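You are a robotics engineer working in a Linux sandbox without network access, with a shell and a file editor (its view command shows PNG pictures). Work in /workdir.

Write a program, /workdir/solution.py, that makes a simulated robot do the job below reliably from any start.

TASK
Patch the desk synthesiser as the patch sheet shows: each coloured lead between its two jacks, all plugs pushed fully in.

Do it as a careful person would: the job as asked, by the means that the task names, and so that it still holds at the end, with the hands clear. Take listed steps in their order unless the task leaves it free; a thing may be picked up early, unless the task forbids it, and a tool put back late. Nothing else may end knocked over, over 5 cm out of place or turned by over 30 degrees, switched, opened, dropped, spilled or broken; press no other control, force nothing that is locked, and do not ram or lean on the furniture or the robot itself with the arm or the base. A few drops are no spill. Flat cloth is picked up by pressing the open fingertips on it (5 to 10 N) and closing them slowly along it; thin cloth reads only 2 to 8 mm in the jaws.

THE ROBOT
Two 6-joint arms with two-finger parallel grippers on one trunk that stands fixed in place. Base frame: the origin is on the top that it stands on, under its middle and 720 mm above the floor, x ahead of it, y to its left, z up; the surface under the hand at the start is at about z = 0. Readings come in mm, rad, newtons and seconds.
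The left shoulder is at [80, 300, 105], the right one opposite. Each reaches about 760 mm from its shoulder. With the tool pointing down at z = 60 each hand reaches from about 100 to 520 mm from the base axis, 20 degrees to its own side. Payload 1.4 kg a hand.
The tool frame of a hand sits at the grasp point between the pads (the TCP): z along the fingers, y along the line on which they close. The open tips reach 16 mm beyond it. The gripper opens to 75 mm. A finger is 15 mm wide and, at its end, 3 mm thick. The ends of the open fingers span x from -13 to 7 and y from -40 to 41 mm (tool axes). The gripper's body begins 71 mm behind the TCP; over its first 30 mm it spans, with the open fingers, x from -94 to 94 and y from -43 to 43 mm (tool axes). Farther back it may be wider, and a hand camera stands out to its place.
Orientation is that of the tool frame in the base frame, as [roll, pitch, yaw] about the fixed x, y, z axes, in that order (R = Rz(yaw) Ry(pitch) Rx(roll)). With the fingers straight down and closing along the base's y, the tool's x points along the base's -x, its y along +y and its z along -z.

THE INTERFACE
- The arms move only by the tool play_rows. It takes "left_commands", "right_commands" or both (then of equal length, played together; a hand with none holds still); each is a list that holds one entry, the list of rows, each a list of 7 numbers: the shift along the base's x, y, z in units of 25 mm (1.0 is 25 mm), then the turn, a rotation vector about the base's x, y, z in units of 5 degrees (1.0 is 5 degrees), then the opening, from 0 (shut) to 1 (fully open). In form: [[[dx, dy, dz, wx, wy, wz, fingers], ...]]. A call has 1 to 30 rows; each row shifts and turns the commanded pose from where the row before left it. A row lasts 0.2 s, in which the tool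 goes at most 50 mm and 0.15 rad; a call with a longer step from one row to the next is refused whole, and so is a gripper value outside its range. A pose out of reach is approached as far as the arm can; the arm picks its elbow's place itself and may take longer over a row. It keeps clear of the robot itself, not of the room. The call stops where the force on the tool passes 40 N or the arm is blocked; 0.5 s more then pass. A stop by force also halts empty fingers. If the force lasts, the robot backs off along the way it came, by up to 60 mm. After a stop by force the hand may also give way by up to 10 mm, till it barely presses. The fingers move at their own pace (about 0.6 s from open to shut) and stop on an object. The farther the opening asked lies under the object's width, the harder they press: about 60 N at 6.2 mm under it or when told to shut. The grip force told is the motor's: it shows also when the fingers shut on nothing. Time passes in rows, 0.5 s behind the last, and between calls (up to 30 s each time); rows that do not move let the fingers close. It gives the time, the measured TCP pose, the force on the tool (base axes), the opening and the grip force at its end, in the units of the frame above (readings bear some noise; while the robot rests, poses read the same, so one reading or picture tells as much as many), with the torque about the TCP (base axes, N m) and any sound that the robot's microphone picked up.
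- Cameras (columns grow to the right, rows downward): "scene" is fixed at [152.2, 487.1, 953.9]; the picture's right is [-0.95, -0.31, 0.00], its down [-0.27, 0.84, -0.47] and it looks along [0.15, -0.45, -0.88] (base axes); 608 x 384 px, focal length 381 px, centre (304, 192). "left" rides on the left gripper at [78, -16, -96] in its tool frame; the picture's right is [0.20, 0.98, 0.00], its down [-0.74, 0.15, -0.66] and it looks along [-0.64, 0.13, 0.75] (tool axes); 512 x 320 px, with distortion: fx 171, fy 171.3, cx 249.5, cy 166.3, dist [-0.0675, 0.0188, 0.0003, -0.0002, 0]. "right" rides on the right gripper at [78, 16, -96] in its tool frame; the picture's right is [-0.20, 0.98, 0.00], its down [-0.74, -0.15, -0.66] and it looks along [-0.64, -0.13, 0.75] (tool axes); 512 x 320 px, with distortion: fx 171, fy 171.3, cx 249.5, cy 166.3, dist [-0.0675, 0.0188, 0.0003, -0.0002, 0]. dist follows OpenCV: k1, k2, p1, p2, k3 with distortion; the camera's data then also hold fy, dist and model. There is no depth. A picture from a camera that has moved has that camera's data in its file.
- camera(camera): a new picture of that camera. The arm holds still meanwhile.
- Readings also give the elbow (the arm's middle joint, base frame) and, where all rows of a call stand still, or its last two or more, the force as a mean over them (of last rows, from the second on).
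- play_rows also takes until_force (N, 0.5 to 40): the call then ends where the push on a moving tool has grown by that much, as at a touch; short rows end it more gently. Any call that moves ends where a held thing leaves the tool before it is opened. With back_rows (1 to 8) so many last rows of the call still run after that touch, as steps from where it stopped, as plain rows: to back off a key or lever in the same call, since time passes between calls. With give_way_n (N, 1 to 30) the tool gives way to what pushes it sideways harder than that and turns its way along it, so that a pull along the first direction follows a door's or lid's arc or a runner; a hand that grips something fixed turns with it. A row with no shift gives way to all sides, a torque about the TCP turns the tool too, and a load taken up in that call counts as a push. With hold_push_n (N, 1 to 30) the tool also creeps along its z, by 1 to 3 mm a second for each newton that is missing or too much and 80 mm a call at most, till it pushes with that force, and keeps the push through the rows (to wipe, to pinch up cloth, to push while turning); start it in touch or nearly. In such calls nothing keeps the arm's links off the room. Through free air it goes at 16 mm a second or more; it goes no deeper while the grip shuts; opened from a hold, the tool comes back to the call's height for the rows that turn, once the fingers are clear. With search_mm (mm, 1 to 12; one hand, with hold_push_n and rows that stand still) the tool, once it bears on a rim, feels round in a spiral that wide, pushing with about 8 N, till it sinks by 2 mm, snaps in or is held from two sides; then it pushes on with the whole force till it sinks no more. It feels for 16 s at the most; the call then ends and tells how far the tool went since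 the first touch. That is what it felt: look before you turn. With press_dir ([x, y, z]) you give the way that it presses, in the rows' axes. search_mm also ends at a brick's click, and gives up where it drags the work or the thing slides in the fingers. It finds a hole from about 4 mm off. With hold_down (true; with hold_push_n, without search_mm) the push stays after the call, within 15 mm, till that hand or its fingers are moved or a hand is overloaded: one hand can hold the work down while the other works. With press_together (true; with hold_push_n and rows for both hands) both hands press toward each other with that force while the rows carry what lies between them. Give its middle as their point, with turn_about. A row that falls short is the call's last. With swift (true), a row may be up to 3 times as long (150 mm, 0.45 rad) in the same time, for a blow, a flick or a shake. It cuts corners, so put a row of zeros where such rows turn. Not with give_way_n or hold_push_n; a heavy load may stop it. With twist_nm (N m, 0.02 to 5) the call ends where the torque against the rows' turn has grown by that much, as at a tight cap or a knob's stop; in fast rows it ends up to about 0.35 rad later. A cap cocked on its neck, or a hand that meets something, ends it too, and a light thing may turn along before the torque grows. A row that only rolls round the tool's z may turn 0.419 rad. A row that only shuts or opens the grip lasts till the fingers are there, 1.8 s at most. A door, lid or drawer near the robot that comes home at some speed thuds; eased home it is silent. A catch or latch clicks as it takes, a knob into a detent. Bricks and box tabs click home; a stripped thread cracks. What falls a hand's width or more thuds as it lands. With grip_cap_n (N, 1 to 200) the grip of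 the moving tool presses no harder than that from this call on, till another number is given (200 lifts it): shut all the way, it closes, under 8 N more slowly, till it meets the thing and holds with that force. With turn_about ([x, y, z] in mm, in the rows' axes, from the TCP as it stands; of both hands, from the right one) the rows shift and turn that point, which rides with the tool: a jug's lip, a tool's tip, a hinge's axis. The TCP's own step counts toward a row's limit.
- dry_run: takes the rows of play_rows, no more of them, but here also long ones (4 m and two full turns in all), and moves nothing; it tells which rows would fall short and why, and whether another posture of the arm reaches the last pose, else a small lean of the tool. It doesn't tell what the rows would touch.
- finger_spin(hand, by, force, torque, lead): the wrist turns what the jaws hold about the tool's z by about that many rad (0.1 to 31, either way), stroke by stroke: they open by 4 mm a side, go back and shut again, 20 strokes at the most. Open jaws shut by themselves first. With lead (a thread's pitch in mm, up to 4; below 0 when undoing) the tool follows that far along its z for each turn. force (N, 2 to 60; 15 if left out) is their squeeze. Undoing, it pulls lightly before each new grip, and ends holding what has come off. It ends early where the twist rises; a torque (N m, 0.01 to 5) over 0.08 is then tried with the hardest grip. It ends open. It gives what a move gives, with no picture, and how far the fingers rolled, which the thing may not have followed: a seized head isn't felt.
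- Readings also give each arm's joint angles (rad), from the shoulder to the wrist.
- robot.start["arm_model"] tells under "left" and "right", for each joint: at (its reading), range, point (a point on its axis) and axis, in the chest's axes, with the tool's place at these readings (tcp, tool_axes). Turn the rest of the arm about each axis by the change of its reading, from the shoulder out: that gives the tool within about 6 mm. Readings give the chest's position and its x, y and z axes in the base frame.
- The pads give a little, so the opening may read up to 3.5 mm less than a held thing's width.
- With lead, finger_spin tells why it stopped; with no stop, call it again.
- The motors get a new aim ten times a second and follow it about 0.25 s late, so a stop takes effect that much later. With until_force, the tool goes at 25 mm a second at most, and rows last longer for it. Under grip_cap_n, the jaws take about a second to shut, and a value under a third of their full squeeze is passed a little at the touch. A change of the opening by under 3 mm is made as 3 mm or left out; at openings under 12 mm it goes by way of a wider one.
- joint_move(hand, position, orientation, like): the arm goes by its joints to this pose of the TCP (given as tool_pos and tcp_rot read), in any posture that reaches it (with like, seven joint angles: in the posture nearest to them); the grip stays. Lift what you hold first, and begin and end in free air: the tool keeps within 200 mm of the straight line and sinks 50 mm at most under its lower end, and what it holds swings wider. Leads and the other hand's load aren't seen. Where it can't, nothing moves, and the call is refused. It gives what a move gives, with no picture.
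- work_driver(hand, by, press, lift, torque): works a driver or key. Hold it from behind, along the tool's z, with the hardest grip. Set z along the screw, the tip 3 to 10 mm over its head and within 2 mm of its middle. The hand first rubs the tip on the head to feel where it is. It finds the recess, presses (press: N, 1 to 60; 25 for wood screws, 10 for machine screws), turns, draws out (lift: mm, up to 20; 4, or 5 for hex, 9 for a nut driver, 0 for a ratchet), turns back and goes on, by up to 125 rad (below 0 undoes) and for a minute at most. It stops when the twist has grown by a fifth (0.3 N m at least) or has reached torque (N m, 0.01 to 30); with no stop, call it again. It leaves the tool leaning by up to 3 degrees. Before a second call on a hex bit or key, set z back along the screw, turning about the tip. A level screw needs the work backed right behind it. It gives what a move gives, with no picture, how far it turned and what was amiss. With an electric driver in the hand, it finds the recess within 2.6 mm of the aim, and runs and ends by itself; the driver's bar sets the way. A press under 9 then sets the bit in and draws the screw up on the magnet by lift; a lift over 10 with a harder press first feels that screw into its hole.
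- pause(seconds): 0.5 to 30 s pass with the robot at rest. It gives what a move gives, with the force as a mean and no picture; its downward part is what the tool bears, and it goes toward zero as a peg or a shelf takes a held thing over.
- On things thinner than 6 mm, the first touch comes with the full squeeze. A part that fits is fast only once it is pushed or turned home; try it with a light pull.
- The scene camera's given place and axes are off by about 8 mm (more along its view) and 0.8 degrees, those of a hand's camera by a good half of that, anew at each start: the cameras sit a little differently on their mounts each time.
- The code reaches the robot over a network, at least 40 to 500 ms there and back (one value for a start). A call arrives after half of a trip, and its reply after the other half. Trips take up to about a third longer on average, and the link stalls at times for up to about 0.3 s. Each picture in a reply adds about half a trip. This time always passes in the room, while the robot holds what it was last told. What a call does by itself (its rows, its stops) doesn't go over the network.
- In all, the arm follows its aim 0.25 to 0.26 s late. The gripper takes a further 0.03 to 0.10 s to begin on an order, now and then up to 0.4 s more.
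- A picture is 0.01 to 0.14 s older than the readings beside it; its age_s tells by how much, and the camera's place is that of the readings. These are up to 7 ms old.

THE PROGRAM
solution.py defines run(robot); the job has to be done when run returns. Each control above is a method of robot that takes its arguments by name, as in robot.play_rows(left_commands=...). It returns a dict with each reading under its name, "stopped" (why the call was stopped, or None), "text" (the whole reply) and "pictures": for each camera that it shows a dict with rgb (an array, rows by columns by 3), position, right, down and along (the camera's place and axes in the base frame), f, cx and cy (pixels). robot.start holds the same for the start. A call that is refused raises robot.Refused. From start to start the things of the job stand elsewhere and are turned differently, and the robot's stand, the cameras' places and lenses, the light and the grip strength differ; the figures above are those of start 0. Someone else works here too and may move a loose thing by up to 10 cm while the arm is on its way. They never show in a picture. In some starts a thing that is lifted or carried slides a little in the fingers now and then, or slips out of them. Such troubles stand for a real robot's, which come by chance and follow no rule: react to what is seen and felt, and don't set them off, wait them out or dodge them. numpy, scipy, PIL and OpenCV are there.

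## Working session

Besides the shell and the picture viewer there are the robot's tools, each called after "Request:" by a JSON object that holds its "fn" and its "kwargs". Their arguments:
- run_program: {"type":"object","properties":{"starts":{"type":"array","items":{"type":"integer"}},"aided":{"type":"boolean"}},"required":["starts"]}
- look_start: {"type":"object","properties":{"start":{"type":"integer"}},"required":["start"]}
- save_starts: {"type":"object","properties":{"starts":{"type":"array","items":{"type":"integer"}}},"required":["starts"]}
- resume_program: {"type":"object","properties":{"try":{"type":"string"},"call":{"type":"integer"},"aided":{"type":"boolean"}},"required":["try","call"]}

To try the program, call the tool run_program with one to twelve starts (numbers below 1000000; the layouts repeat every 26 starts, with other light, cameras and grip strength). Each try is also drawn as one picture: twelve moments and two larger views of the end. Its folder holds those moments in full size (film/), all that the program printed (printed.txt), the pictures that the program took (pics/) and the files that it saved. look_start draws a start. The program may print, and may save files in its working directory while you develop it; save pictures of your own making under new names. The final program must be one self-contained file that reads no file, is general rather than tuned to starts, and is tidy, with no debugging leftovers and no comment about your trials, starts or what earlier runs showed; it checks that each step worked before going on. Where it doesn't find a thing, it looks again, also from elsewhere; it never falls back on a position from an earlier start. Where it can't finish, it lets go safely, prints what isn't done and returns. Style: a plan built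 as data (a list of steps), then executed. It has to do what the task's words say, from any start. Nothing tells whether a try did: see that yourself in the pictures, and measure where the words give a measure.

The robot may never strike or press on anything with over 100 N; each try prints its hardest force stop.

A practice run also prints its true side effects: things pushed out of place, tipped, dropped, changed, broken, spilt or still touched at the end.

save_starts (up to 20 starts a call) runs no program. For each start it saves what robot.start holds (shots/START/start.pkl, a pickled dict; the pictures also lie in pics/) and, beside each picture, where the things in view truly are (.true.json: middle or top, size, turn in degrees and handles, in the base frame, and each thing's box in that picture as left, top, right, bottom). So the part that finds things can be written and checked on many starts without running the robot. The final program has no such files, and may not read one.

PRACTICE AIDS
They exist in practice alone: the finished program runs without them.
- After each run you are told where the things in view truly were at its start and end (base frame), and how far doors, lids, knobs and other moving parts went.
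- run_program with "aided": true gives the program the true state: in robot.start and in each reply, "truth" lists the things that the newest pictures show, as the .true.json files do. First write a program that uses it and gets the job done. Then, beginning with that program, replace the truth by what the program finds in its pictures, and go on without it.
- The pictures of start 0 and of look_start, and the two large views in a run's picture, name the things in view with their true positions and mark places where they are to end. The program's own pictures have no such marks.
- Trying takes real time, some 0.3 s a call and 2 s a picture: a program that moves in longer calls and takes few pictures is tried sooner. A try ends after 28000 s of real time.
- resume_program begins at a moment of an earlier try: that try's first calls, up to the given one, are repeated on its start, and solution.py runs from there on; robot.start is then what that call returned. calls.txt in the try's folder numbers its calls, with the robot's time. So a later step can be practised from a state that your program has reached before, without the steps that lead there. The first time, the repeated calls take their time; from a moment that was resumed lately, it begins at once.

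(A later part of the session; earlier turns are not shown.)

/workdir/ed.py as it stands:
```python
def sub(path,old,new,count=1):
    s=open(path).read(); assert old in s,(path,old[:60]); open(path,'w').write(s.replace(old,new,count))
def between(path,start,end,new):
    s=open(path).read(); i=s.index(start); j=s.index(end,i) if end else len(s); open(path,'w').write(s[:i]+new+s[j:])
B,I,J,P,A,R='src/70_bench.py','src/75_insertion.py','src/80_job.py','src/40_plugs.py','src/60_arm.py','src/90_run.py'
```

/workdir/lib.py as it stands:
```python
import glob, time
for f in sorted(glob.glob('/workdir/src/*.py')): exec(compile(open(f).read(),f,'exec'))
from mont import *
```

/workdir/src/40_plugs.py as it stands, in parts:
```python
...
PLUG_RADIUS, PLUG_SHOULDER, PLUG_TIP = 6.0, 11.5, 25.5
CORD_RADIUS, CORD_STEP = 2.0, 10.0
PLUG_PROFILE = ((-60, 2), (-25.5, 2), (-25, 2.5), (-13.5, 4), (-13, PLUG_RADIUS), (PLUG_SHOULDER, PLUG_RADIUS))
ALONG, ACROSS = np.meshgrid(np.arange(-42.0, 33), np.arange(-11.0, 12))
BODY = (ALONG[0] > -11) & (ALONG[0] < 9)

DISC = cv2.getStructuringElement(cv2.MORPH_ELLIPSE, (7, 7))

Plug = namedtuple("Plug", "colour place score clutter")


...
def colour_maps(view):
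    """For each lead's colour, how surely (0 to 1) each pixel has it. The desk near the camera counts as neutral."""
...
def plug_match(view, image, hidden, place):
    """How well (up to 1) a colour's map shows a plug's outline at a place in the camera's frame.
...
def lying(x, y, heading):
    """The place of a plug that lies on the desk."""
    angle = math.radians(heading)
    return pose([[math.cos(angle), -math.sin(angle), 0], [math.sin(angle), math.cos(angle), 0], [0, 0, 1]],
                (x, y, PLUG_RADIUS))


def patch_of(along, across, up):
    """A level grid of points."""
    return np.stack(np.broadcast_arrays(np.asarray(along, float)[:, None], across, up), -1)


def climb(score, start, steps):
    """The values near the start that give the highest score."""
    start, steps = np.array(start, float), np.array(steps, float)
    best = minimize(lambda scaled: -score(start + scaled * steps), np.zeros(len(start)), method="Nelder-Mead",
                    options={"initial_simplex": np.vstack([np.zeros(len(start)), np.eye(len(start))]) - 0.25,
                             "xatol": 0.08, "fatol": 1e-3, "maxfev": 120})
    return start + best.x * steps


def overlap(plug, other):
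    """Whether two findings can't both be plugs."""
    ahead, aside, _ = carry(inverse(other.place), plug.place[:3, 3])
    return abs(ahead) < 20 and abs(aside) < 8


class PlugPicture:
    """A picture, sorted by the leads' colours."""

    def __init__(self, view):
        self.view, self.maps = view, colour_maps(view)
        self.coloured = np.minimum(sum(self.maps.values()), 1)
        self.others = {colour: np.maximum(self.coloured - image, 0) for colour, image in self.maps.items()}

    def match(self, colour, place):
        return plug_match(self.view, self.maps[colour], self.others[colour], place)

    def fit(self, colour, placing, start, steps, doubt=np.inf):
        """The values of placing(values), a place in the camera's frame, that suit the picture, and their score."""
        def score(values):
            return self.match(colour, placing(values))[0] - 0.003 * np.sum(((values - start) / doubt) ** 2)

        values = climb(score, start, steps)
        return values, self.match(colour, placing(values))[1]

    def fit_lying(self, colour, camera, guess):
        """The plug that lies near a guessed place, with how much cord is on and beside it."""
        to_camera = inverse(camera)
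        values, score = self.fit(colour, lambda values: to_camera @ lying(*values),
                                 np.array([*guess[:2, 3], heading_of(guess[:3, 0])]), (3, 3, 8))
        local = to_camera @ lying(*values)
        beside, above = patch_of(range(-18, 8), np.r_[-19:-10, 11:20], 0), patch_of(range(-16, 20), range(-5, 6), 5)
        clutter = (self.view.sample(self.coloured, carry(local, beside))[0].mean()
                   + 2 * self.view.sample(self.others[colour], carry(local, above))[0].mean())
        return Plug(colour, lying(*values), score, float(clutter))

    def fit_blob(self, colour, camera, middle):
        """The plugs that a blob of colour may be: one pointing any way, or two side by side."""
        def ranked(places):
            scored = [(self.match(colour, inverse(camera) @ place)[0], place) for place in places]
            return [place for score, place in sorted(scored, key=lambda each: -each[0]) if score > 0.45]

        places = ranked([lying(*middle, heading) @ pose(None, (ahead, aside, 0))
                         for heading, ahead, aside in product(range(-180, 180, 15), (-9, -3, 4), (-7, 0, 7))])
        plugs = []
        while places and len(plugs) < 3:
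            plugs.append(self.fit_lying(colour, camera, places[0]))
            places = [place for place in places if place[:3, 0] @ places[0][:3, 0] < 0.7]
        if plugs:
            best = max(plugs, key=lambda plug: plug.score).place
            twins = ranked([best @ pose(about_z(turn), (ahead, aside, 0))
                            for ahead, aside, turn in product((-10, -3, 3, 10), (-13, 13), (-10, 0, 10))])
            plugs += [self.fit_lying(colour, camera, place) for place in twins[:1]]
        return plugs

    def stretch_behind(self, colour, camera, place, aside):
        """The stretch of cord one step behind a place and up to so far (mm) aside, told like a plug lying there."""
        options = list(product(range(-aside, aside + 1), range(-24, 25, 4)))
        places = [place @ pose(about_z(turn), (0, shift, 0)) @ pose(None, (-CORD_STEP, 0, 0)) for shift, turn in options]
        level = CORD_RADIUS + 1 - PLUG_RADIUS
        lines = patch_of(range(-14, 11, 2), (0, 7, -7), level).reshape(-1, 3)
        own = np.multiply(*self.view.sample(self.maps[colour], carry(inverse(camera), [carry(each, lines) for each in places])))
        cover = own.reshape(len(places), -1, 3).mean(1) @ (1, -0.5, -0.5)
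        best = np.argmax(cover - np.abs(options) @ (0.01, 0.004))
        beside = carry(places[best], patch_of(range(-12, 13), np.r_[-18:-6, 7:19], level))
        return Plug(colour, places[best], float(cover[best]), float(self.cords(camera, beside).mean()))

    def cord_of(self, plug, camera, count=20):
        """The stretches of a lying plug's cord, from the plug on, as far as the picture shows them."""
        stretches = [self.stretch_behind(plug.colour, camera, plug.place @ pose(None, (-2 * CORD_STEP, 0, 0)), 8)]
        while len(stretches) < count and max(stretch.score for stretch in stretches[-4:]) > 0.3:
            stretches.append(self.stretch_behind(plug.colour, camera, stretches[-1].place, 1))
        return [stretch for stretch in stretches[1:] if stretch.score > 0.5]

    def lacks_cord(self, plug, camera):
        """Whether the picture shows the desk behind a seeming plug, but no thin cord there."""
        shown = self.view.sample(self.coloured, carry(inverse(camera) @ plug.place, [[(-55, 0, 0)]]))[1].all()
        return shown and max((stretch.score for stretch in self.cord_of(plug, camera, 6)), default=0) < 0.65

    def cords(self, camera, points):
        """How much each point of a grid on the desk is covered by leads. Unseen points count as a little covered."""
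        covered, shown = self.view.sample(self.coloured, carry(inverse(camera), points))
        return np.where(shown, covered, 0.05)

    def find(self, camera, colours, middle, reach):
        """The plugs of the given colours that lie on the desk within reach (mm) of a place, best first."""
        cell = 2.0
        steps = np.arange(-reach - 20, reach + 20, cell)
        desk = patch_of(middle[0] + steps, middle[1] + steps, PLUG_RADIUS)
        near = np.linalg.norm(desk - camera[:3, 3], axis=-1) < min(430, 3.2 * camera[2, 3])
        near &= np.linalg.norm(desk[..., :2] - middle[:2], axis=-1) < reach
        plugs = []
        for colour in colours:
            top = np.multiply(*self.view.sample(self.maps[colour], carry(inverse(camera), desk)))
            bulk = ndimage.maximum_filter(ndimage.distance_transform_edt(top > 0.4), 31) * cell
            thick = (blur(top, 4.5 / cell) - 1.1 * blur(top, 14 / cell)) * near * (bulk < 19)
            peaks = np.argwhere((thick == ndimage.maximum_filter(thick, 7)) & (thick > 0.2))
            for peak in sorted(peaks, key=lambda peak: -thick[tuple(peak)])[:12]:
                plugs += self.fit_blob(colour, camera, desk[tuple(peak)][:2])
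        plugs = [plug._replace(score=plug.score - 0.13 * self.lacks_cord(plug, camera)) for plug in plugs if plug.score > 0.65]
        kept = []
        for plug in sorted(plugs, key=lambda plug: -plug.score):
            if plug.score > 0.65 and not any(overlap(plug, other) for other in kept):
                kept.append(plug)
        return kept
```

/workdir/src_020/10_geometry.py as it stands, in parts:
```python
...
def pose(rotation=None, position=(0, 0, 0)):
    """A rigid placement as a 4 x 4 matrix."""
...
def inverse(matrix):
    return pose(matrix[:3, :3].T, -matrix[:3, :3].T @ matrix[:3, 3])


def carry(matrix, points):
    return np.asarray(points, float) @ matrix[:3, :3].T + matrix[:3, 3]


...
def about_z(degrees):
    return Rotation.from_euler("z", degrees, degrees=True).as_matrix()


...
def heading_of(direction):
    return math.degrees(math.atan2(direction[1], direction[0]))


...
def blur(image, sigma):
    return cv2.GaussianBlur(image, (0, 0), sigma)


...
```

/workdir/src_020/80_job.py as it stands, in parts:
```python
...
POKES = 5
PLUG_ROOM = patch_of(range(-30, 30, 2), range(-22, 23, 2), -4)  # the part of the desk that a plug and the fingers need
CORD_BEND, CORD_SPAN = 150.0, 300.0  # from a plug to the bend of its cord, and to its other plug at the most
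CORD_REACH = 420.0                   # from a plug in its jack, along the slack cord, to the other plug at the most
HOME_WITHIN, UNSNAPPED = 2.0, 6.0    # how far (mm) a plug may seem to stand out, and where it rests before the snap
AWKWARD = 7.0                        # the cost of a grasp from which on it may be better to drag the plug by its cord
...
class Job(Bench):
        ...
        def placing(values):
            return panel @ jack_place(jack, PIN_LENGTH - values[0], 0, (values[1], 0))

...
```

View /workdir/tmp/a.png

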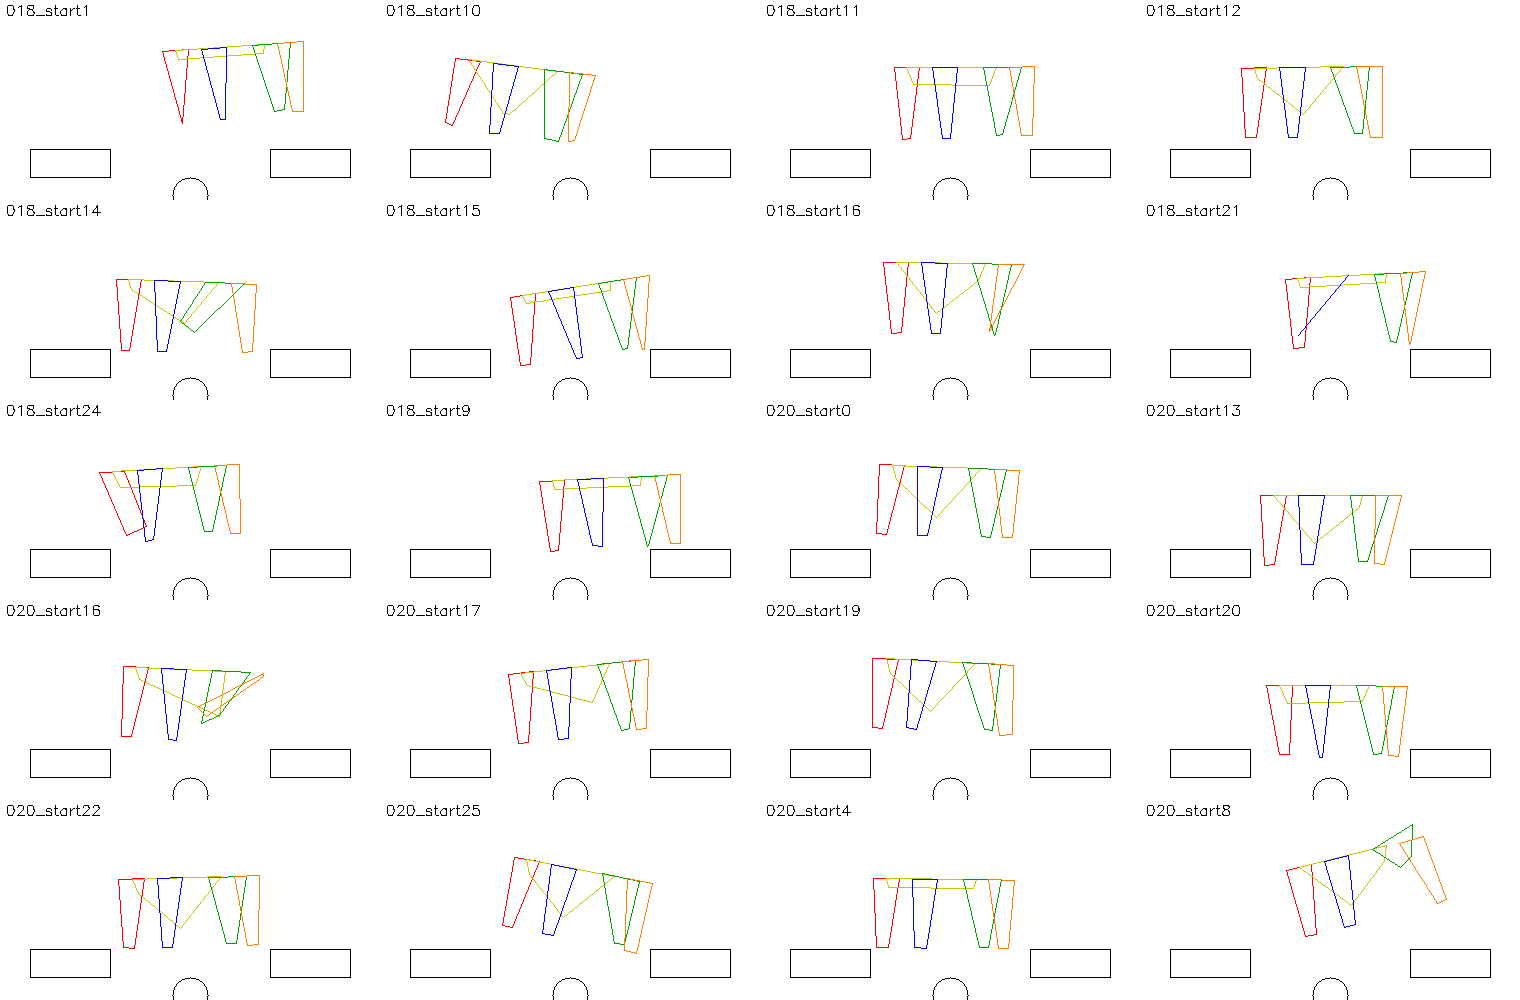

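View /workdir/runs/018_start7/film.png

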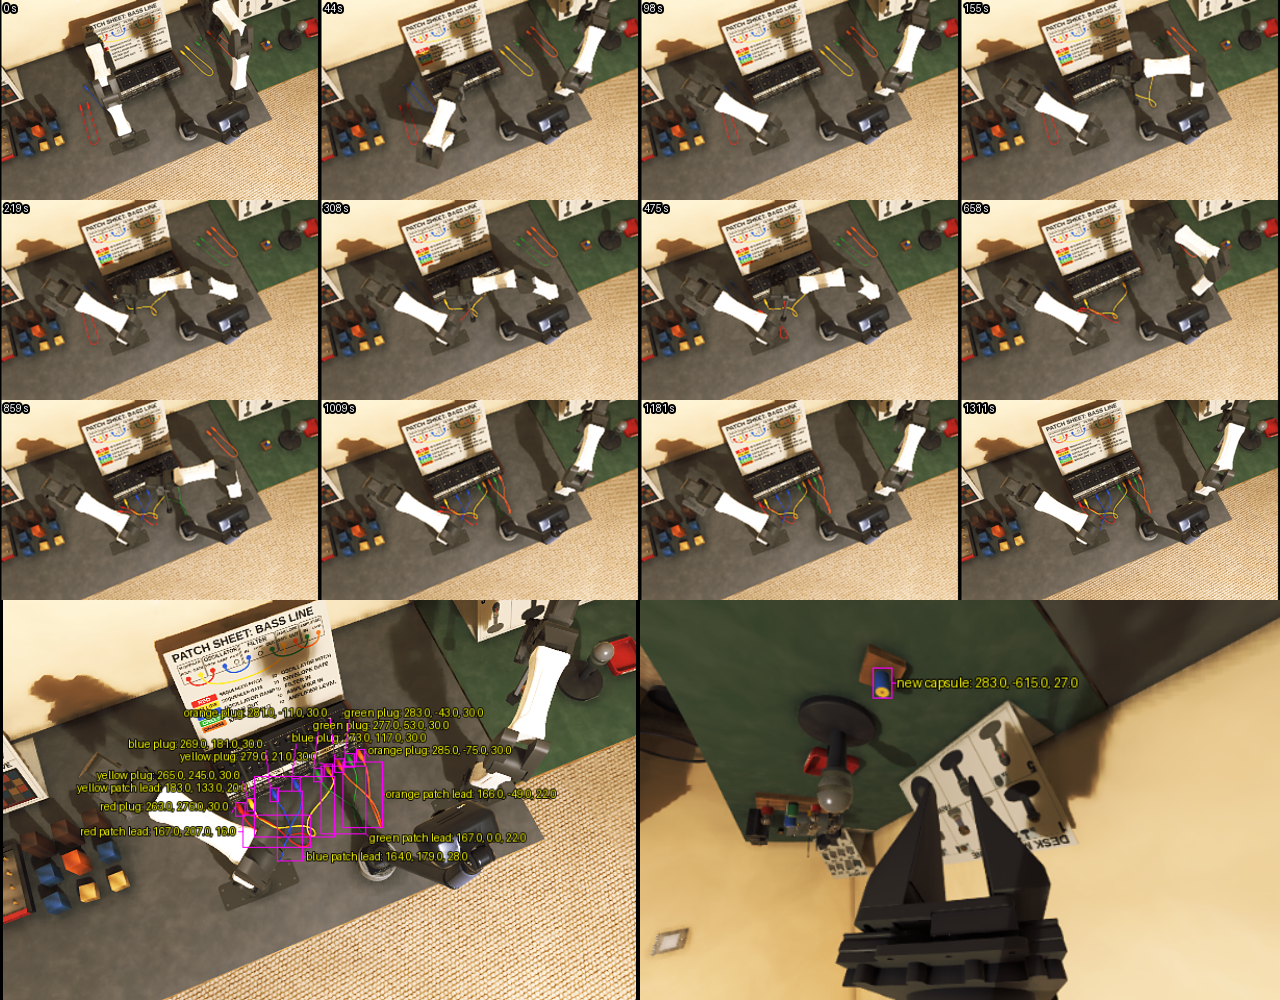

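```bash
cd /workdir && cp -r src src_020b && python3 - <<'E'
from ed import *
sub(P,'''Plug = namedtuple("Plug", "colour place score clutter")
''','''# clutter tells how much lead is in the fingers' way when they come down so far (mm) aside of the plug.
Plug = namedtuple("Plug", "colour place score clutter aside", defaults=(0, 0, 0))
''')
between(P,'class PlugPicture:',None,'''class PlugPicture:
    """A picture, sorted by the leads' colours. Places are given in the base frame."""

    def __init__(self, sighting):
        self.view, self.eye, self.to_camera = sighting.view, sighting.camera[:3, 3], inverse(sighting.camera)
        self.maps = colour_maps(self.view)
        self.coloured = np.minimum(sum(self.maps.values()), 1)
        self.others = {colour: np.maximum(self.coloured - image, 0) for colour, image in self.maps.items()}

    def sample(self, image, points, unseen=0.0):
        values, shown = self.view.sample(image, carry(self.to_camera, points))
        return np.where(shown, values, unseen)

    def leads(self, points):
        """How much each point of a grid is covered by leads. Unseen points count as a little covered."""
        return self.sample(self.coloured, points, 0.05)

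    def match(self, colour, place):
        return plug_match(self.view, self.maps[colour], self.others[colour], self.to_camera @ place)

    def fit(self, colour, placing, start, steps, doubt=np.inf):
        """The values for which the place placing(values) suits the picture, and their score."""
        def score(values):
            return self.match(colour, placing(values))[0] - 0.003 * np.sum(((values - start) / doubt) ** 2)

        values = climb(score, start, steps)
        return values, self.match(colour, placing(values))[1]

    def finger_room(self, place, radius, opening, asides):
        """The clutter either side of a lying plug or cord, and the shift aside (mm) at which it is least."""
        across = np.arange(-27, 28)
        cover = self.leads(carry(place, patch_of(range(-18, 8), across, radius - PLUG_RADIUS))).mean(0)
        options = []
        for aside in asides:
            pads = [(side * across, opening / 2 + side * aside) for side in (1, -1)]
            sides = [cover[(out >= min(radius + 5, pad - 1)) & (out <= pad + 5)].mean() for out, pad in pads]
            options.append((float(np.mean(sides) + 2 * max(max(sides) - 0.3, 0) + 0.012 * abs(aside)), aside))
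        return min(options)

    def fit_lying(self, colour, guess):
        """The plug that lies near a guessed place."""
        values, score = self.fit(colour, lambda values: lying(*values),
                                 np.array([*guess[:2, 3], heading_of(guess[:3, 0])]), (3, 3, 8))
        place = lying(*values)
        beside, aside = self.finger_room(place, PLUG_RADIUS, GRIP_OPENING, (0, 3, -3, 6, -6))
        above = self.sample(self.others[colour], carry(place, patch_of(range(-16, 20), range(-5, 6), 5))).mean()
        return Plug(colour, place, score, beside + 2 * float(above), aside)

    def fit_blob(self, colour, middle):
        """The plugs that a blob of colour may be: one pointing any way, or two side by side."""
        def ranked(places):
            scored = [(self.match(colour, place)[0], place) for place in places]
            return [place for score, place in sorted(scored, key=lambda each: -each[0]) if score > 0.45]

        places = ranked([lying(*middle, heading) @ pose(None, (ahead, aside, 0))
                         for heading, ahead, aside in product(range(-180, 180, 15), (-9, -3, 4), (-7, 0, 7))])
        plugs = []
        while places and len(plugs) < 3:
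            plugs.append(self.fit_lying(colour, places[0]))
            places = [place for place in places if place[:3, 0] @ places[0][:3, 0] < 0.7]
        if plugs:
            best = max(plugs, key=lambda plug: plug.score).place
            twins = ranked([best @ pose(about_z(turn), (ahead, aside, 0))
                            for ahead, aside, turn in product((-10, -3, 3, 10), (-13, 13), (-10, 0, 10))])
            plugs += [self.fit_lying(colour, place) for place in twins[:1]]
        return plugs

    def stretch_behind(self, colour, place, aside):
        """The stretch of cord one step behind a place and up to so far (mm) aside, told like a plug lying there."""
        options = list(product(range(-aside, aside + 1), range(-24, 25, 4)))
        places = [place @ pose(about_z(turn), (0, shift, 0)) @ pose(None, (-CORD_STEP, 0, 0)) for shift, turn in options]
        lines = patch_of(range(-14, 11, 2), (0, 7, -7), CORD_RADIUS + 1 - PLUG_RADIUS).reshape(-1, 3)
        own = self.sample(self.maps[colour], [carry(each, lines) for each in places])
        cover = own.reshape(len(places), -1, 3).mean(1) @ (1, -0.5, -0.5)
        best = np.argmax(cover - np.abs(options) @ (0.01, 0.004))
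        room = self.finger_room(places[best], CORD_RADIUS + 1, CORD_OPENING, (0, 2, -2))
        return Plug(colour, places[best], float(cover[best]), *room)

    def cord_of(self, plug, count=24):
        """The stretches of a lying plug's cord, from the plug on, as far as the picture shows them."""
        stretches = [self.stretch_behind(plug.colour, plug.place @ pose(None, (-2 * CORD_STEP, 0, 0)), 5)]
        while len(stretches) < count and max(stretch.score for stretch in stretches[-4:]) > 0.3:
            stretches.append(self.stretch_behind(plug.colour, stretches[-1].place, 1))
        return [stretch for stretch in stretches[1:] if stretch.score > 0.5]

    def lacks_cord(self, plug):
        """Whether the picture shows the desk behind a seeming plug, but no thin cord there."""
        shown = self.sample(self.coloured, carry(plug.place, [[(-55, 0, 0)]]), -1).min() >= 0
        return shown and max((stretch.score for stretch in self.cord_of(plug, 6)), default=0) < 0.65

    def in_the_way(self, start, end):
        """How much of other leads a dragged plug meets: at the worst on its way, and around its end."""
        def others(points):
            return self.leads(points) * (np.abs(carry(inverse(start), points)[..., 1]) > PLUG_RADIUS + 3)

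        way = np.linspace(*(carry(place, np.outer(range(-20, 12, 2), (1, 0, 0))) for place in (start, end)), 40)
        return others(way).mean(1).max(), others(carry(end, PLUG_ROOM)).mean()

    def find(self, colours, middle, reach):
        """The plugs of the given colours that lie on the desk within reach (mm) of a place, best first."""
        cell = 2.0
        steps = np.arange(-reach - 20, reach + 20, cell)
        desk = patch_of(middle[0] + steps, middle[1] + steps, PLUG_RADIUS)
        near = np.linalg.norm(desk - self.eye, axis=-1) < min(430, 3.2 * self.eye[2])
        near &= np.linalg.norm(desk[..., :2] - middle[:2], axis=-1) < reach
        plugs = []
        for colour in colours:
            top = self.sample(self.maps[colour], desk)
            bulk = ndimage.maximum_filter(ndimage.distance_transform_edt(top > 0.4), 31) * cell
            thick = (blur(top, 4.5 / cell) - 1.1 * blur(top, 14 / cell)) * near * (bulk < 19)
            peaks = np.argwhere((thick == ndimage.maximum_filter(thick, 7)) & (thick > 0.2))
            for peak in sorted(peaks, key=lambda peak: -thick[tuple(peak)])[:12]:
                plugs += self.fit_blob(colour, desk[tuple(peak)][:2])
        plugs = [plug._replace(score=plug.score - 0.13 * self.lacks_cord(plug)) for plug in plugs if plug.score > 0.65]
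        kept = []
        for plug in sorted(plugs, key=lambda plug: -plug.score):
            if plug.score > 0.65 and not any(overlap(plug, other) for other in kept):
                kept.append(plug)
        return kept
''')
sub(P,'''CORD_RADIUS, CORD_STEP = 2.0, 10.0
''','''CORD_RADIUS, CORD_STEP = 2.0, 10.0
GRIP_OPENING, CORD_OPENING = 28.0, 15.0  # of the fingers, when they come down about a plug or a cord
''')
sub(P,'''def climb(score''','''PLUG_ROOM = patch_of(range(-30, 30, 2), range(-22, 23, 2), -4)  # the part of the desk that a plug and the fingers need


def climb(score''')
sub(P,'''BODY = (ALONG[0] > -11) & (ALONG[0] < 9)

DISC''','''BODY = (ALONG[0] > -11) & (ALONG[0] < 9)
DISC''')
E
cat exp/ev.py exp/evshow.py; grep -n "PlugPicture\|\.cords(\|GRIP_OPENING" src/[5-9]*.py
```

```text
import sys,pickle; sys.path.insert(0,'/workdir')
from lib import *
from multiprocessing import Pool
cv2.setNumThreads(1)
S=pickle.load(open('/workdir/tmp/sub.pkl','rb'))
def one(k):
    r,i,pic,cam,T,vis,cols=S[k]; pp=PlugPicture(View(pic))
    tool=cam[:3,3]+cam[:3,2]*100
    t0=time.process_time(); F=pp.find(cam,cols,tool,300); dt=time.process_time()-t0
    out=[];used=set()
    for t,d in vis:
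        if t[0] not in cols: continue
        c=[(j,p) for j,p in enumerate(F) if p.colour==t[0] and abs(wrap(2*(heading_of(p.place[:3,0])-t[2])))<50]
        c=[(j,p,(p.place[:3,3]-t[1])@lying(0,0,t[2])[:3,:2]) for j,p in c]
        c=sorted([x for x in c if abs(x[2][0])<24 and abs(x[2][1])<(6 if d<20 else 18)],key=lambda x:abs(x[2][1]))
        if c: used.add(c[0][0]); out.append(('pair' if d<20 else 'single',c[0][1].score,c[0][1].clutter,*c[0][2],r,i,t[0]))
        else: out.append(('pair' if d<20 else 'single',0,0,0,0,r,i,t[0]))
    for j,p in enumerate(F):
        if j not in used:
            near=min([np.linalg.norm(p.place[:2,3]-t[1][:2]) for t in T if t[0]==p.colour and t[1][2]<10 and abs(wrap(2*(heading_of(p.place[:3,0])-t[2])))<50],default=999)
            seat=min([np.linalg.norm(np.cross(t[1]-cam[:3,3],unit(p.place[:3,3]-cam[:3,3]))) for t in T if t[0]==p.colour and t[1][2]>=10],default=999)
            if near>32 and seat>16: out.append(('false',p.score,p.clutter,*p.place[:2,3],r,i,p.colour))
    return out,dt
with Pool(2) as P: R=P.map(one,range(len(S)),4)
O=[o for r,_ in R for o in r]; print('time %.2f'%np.mean([d for _,d in R]))
pickle.dump(O,open('/workdir/tmp/ev.pkl','wb'))
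for kind in ('single','pair','false'):
    a=np.array([o[1:5] for o in O if o[0]==kind],float)
    print(kind,len(a),'score hist',np.histogram(a[:,0],[0,.1,.7,.75,.8,.85,.9,1.1])[0])
    if kind!='false':
        g=a[a[:,0]>.8]; print('   err along/across rms',np.sqrt((g[:,2:]**2).mean(0)).round(1),'clutter pct',np.percentile(g[:,1],[5,25,50,75,90,97]).round(2))
best=Counter()
for o in O:
    if o[0]=='pair': best[o[5:]]=max(best[o[5:]],o[1])
print('best of pair',np.histogram(list(best.values()),[0,.1,.7,.75,.8,.85,.9,1.1])[0],[k for k in best if best[k]<.8])
for o in sorted([o for o in O if o[0]=='false'],key=lambda o:-o[1])[:14]: print('%.2f/%.2f (%d,%d)'%o[1:5],*o[5:])
import sys,pickle; sys.path.insert(0,'/workdir')
from lib import *
S={(s[0],s[1]):s for s in pickle.load(open('/workdir/tmp/sub.pkl','rb'))}; O=pickle.load(open('/workdir/tmp/ev.pkl','rb'))
ims=[]
def crop(s,pt,txt):
    v=View(s[2]); c=v.project(carry(inverse(s[3]),pt)); im=cv2.getRectSubPix(v.rgb,(64,64),tuple(map(float,c)))[::-1,::-1]
    im=cv2.resize(im,None,fx=2,fy=2,interpolation=cv2.INTER_CUBIC); im=(255*(im/255.)**0.7).astype(np.uint8); cv2.putText(im,txt,(2,11),0,.36,(255,255,255)); cv2.circle(im,(64,64),1,(255,0,255),-1); return im
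seen=Counter()
for o in sorted([o for o in O if o[0]=='false' and o[1]>float(sys.argv[1])],key=lambda o:-o[1]):
    seen[o[5],o[6]]+=1
    if seen[o[5],o[6]]<=1 and len(ims)<48: ims.append(crop(S[o[5],o[6]],(o[3],o[4],6),'F%s%.2f %d,%d'%(o[7][0],o[1],o[3],o[4])))
done=set()
for o in [o for o in O if o[0]!='false' and o[1]<0.8]:
    s=S[o[5],o[6]]
    if (o[5],o[6],o[7]) in done or len(ims)>=96: continue
    done.add((o[5],o[6],o[7]))
    t=next(t for t,d in s[5] if t[0]==o[7]); ims.append(crop(s,t[1],'M%s%.2f %s:%d'%(o[0][0],o[1],o[5][1:3]+'_'+o[5][9:],o[6])))
save('tmp/a.png',mont(ims,12))
src/80_job.py:7:GRIP_OPENING, PANEL_OPENING = 28.0, 24.0
src/80_job.py:33:    return moved(tool, (0, 0, -lowest_tip(tool, GRIP_OPENING)))
src/80_job.py:100:        found = PlugPicture(sighting.view).find(sighting.camera, colours, arm.tool[:3, 3], reach)
src/80_job.py:171:        gap = min(self.clearance(tool, GRIP_OPENING) for tool in poses)
src/80_job.py:211:        arm.fingers = GRIP_OPENING
src/80_job.py:286:            if (slack and apart(end, plug.place) > 30 and self.clearance(tool, GRIP_OPENING) > 10
src/80_job.py:289:                clutter = picture.cords(camera, carry(end, PLUG_ROOM)).mean()
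src/80_job.py:301:            _, stretch, grasp, shift, end = self.plan_drag(plug, jack, PlugPicture(sighting.view), sighting.camera, limit)
src/80_job.py:310:        stretch = PlugPicture(sighting.view).stretch_behind(plug.colour, sighting.camera,
src/80_job.py:318:        arm.grip(GRIP_OPENING)
src/80_job.py:396:            if self.clearance(tool, GRIP_OPENING) > 10 and arm.reaches(tool, at_height(tool, CARRY_HEIGHT)) and any(
src/80_job.py:403:        picture = PlugPicture(sighting.view)
src/80_job.py:405:                             + 30 * picture.cords(sighting.camera, carry(spot[1], PLUG_ROOM)).mean())
src/80_job.py:409:        arm.grip(GRIP_OPENING)
src/80_job.py:419:        values, score = PlugPicture(view).fit(colour, lambda values: moved(local, values @ [upward, local[:3, 1]]),
src/80_job.py:549:        picture = PlugPicture(sighting.view)
src/80_job.py:625:            if arm.holds_plug and arm.tool[2, 3] > 60 and self.clearance(low, GRIP_OPENING) > 5 and arm.reaches(low):
```

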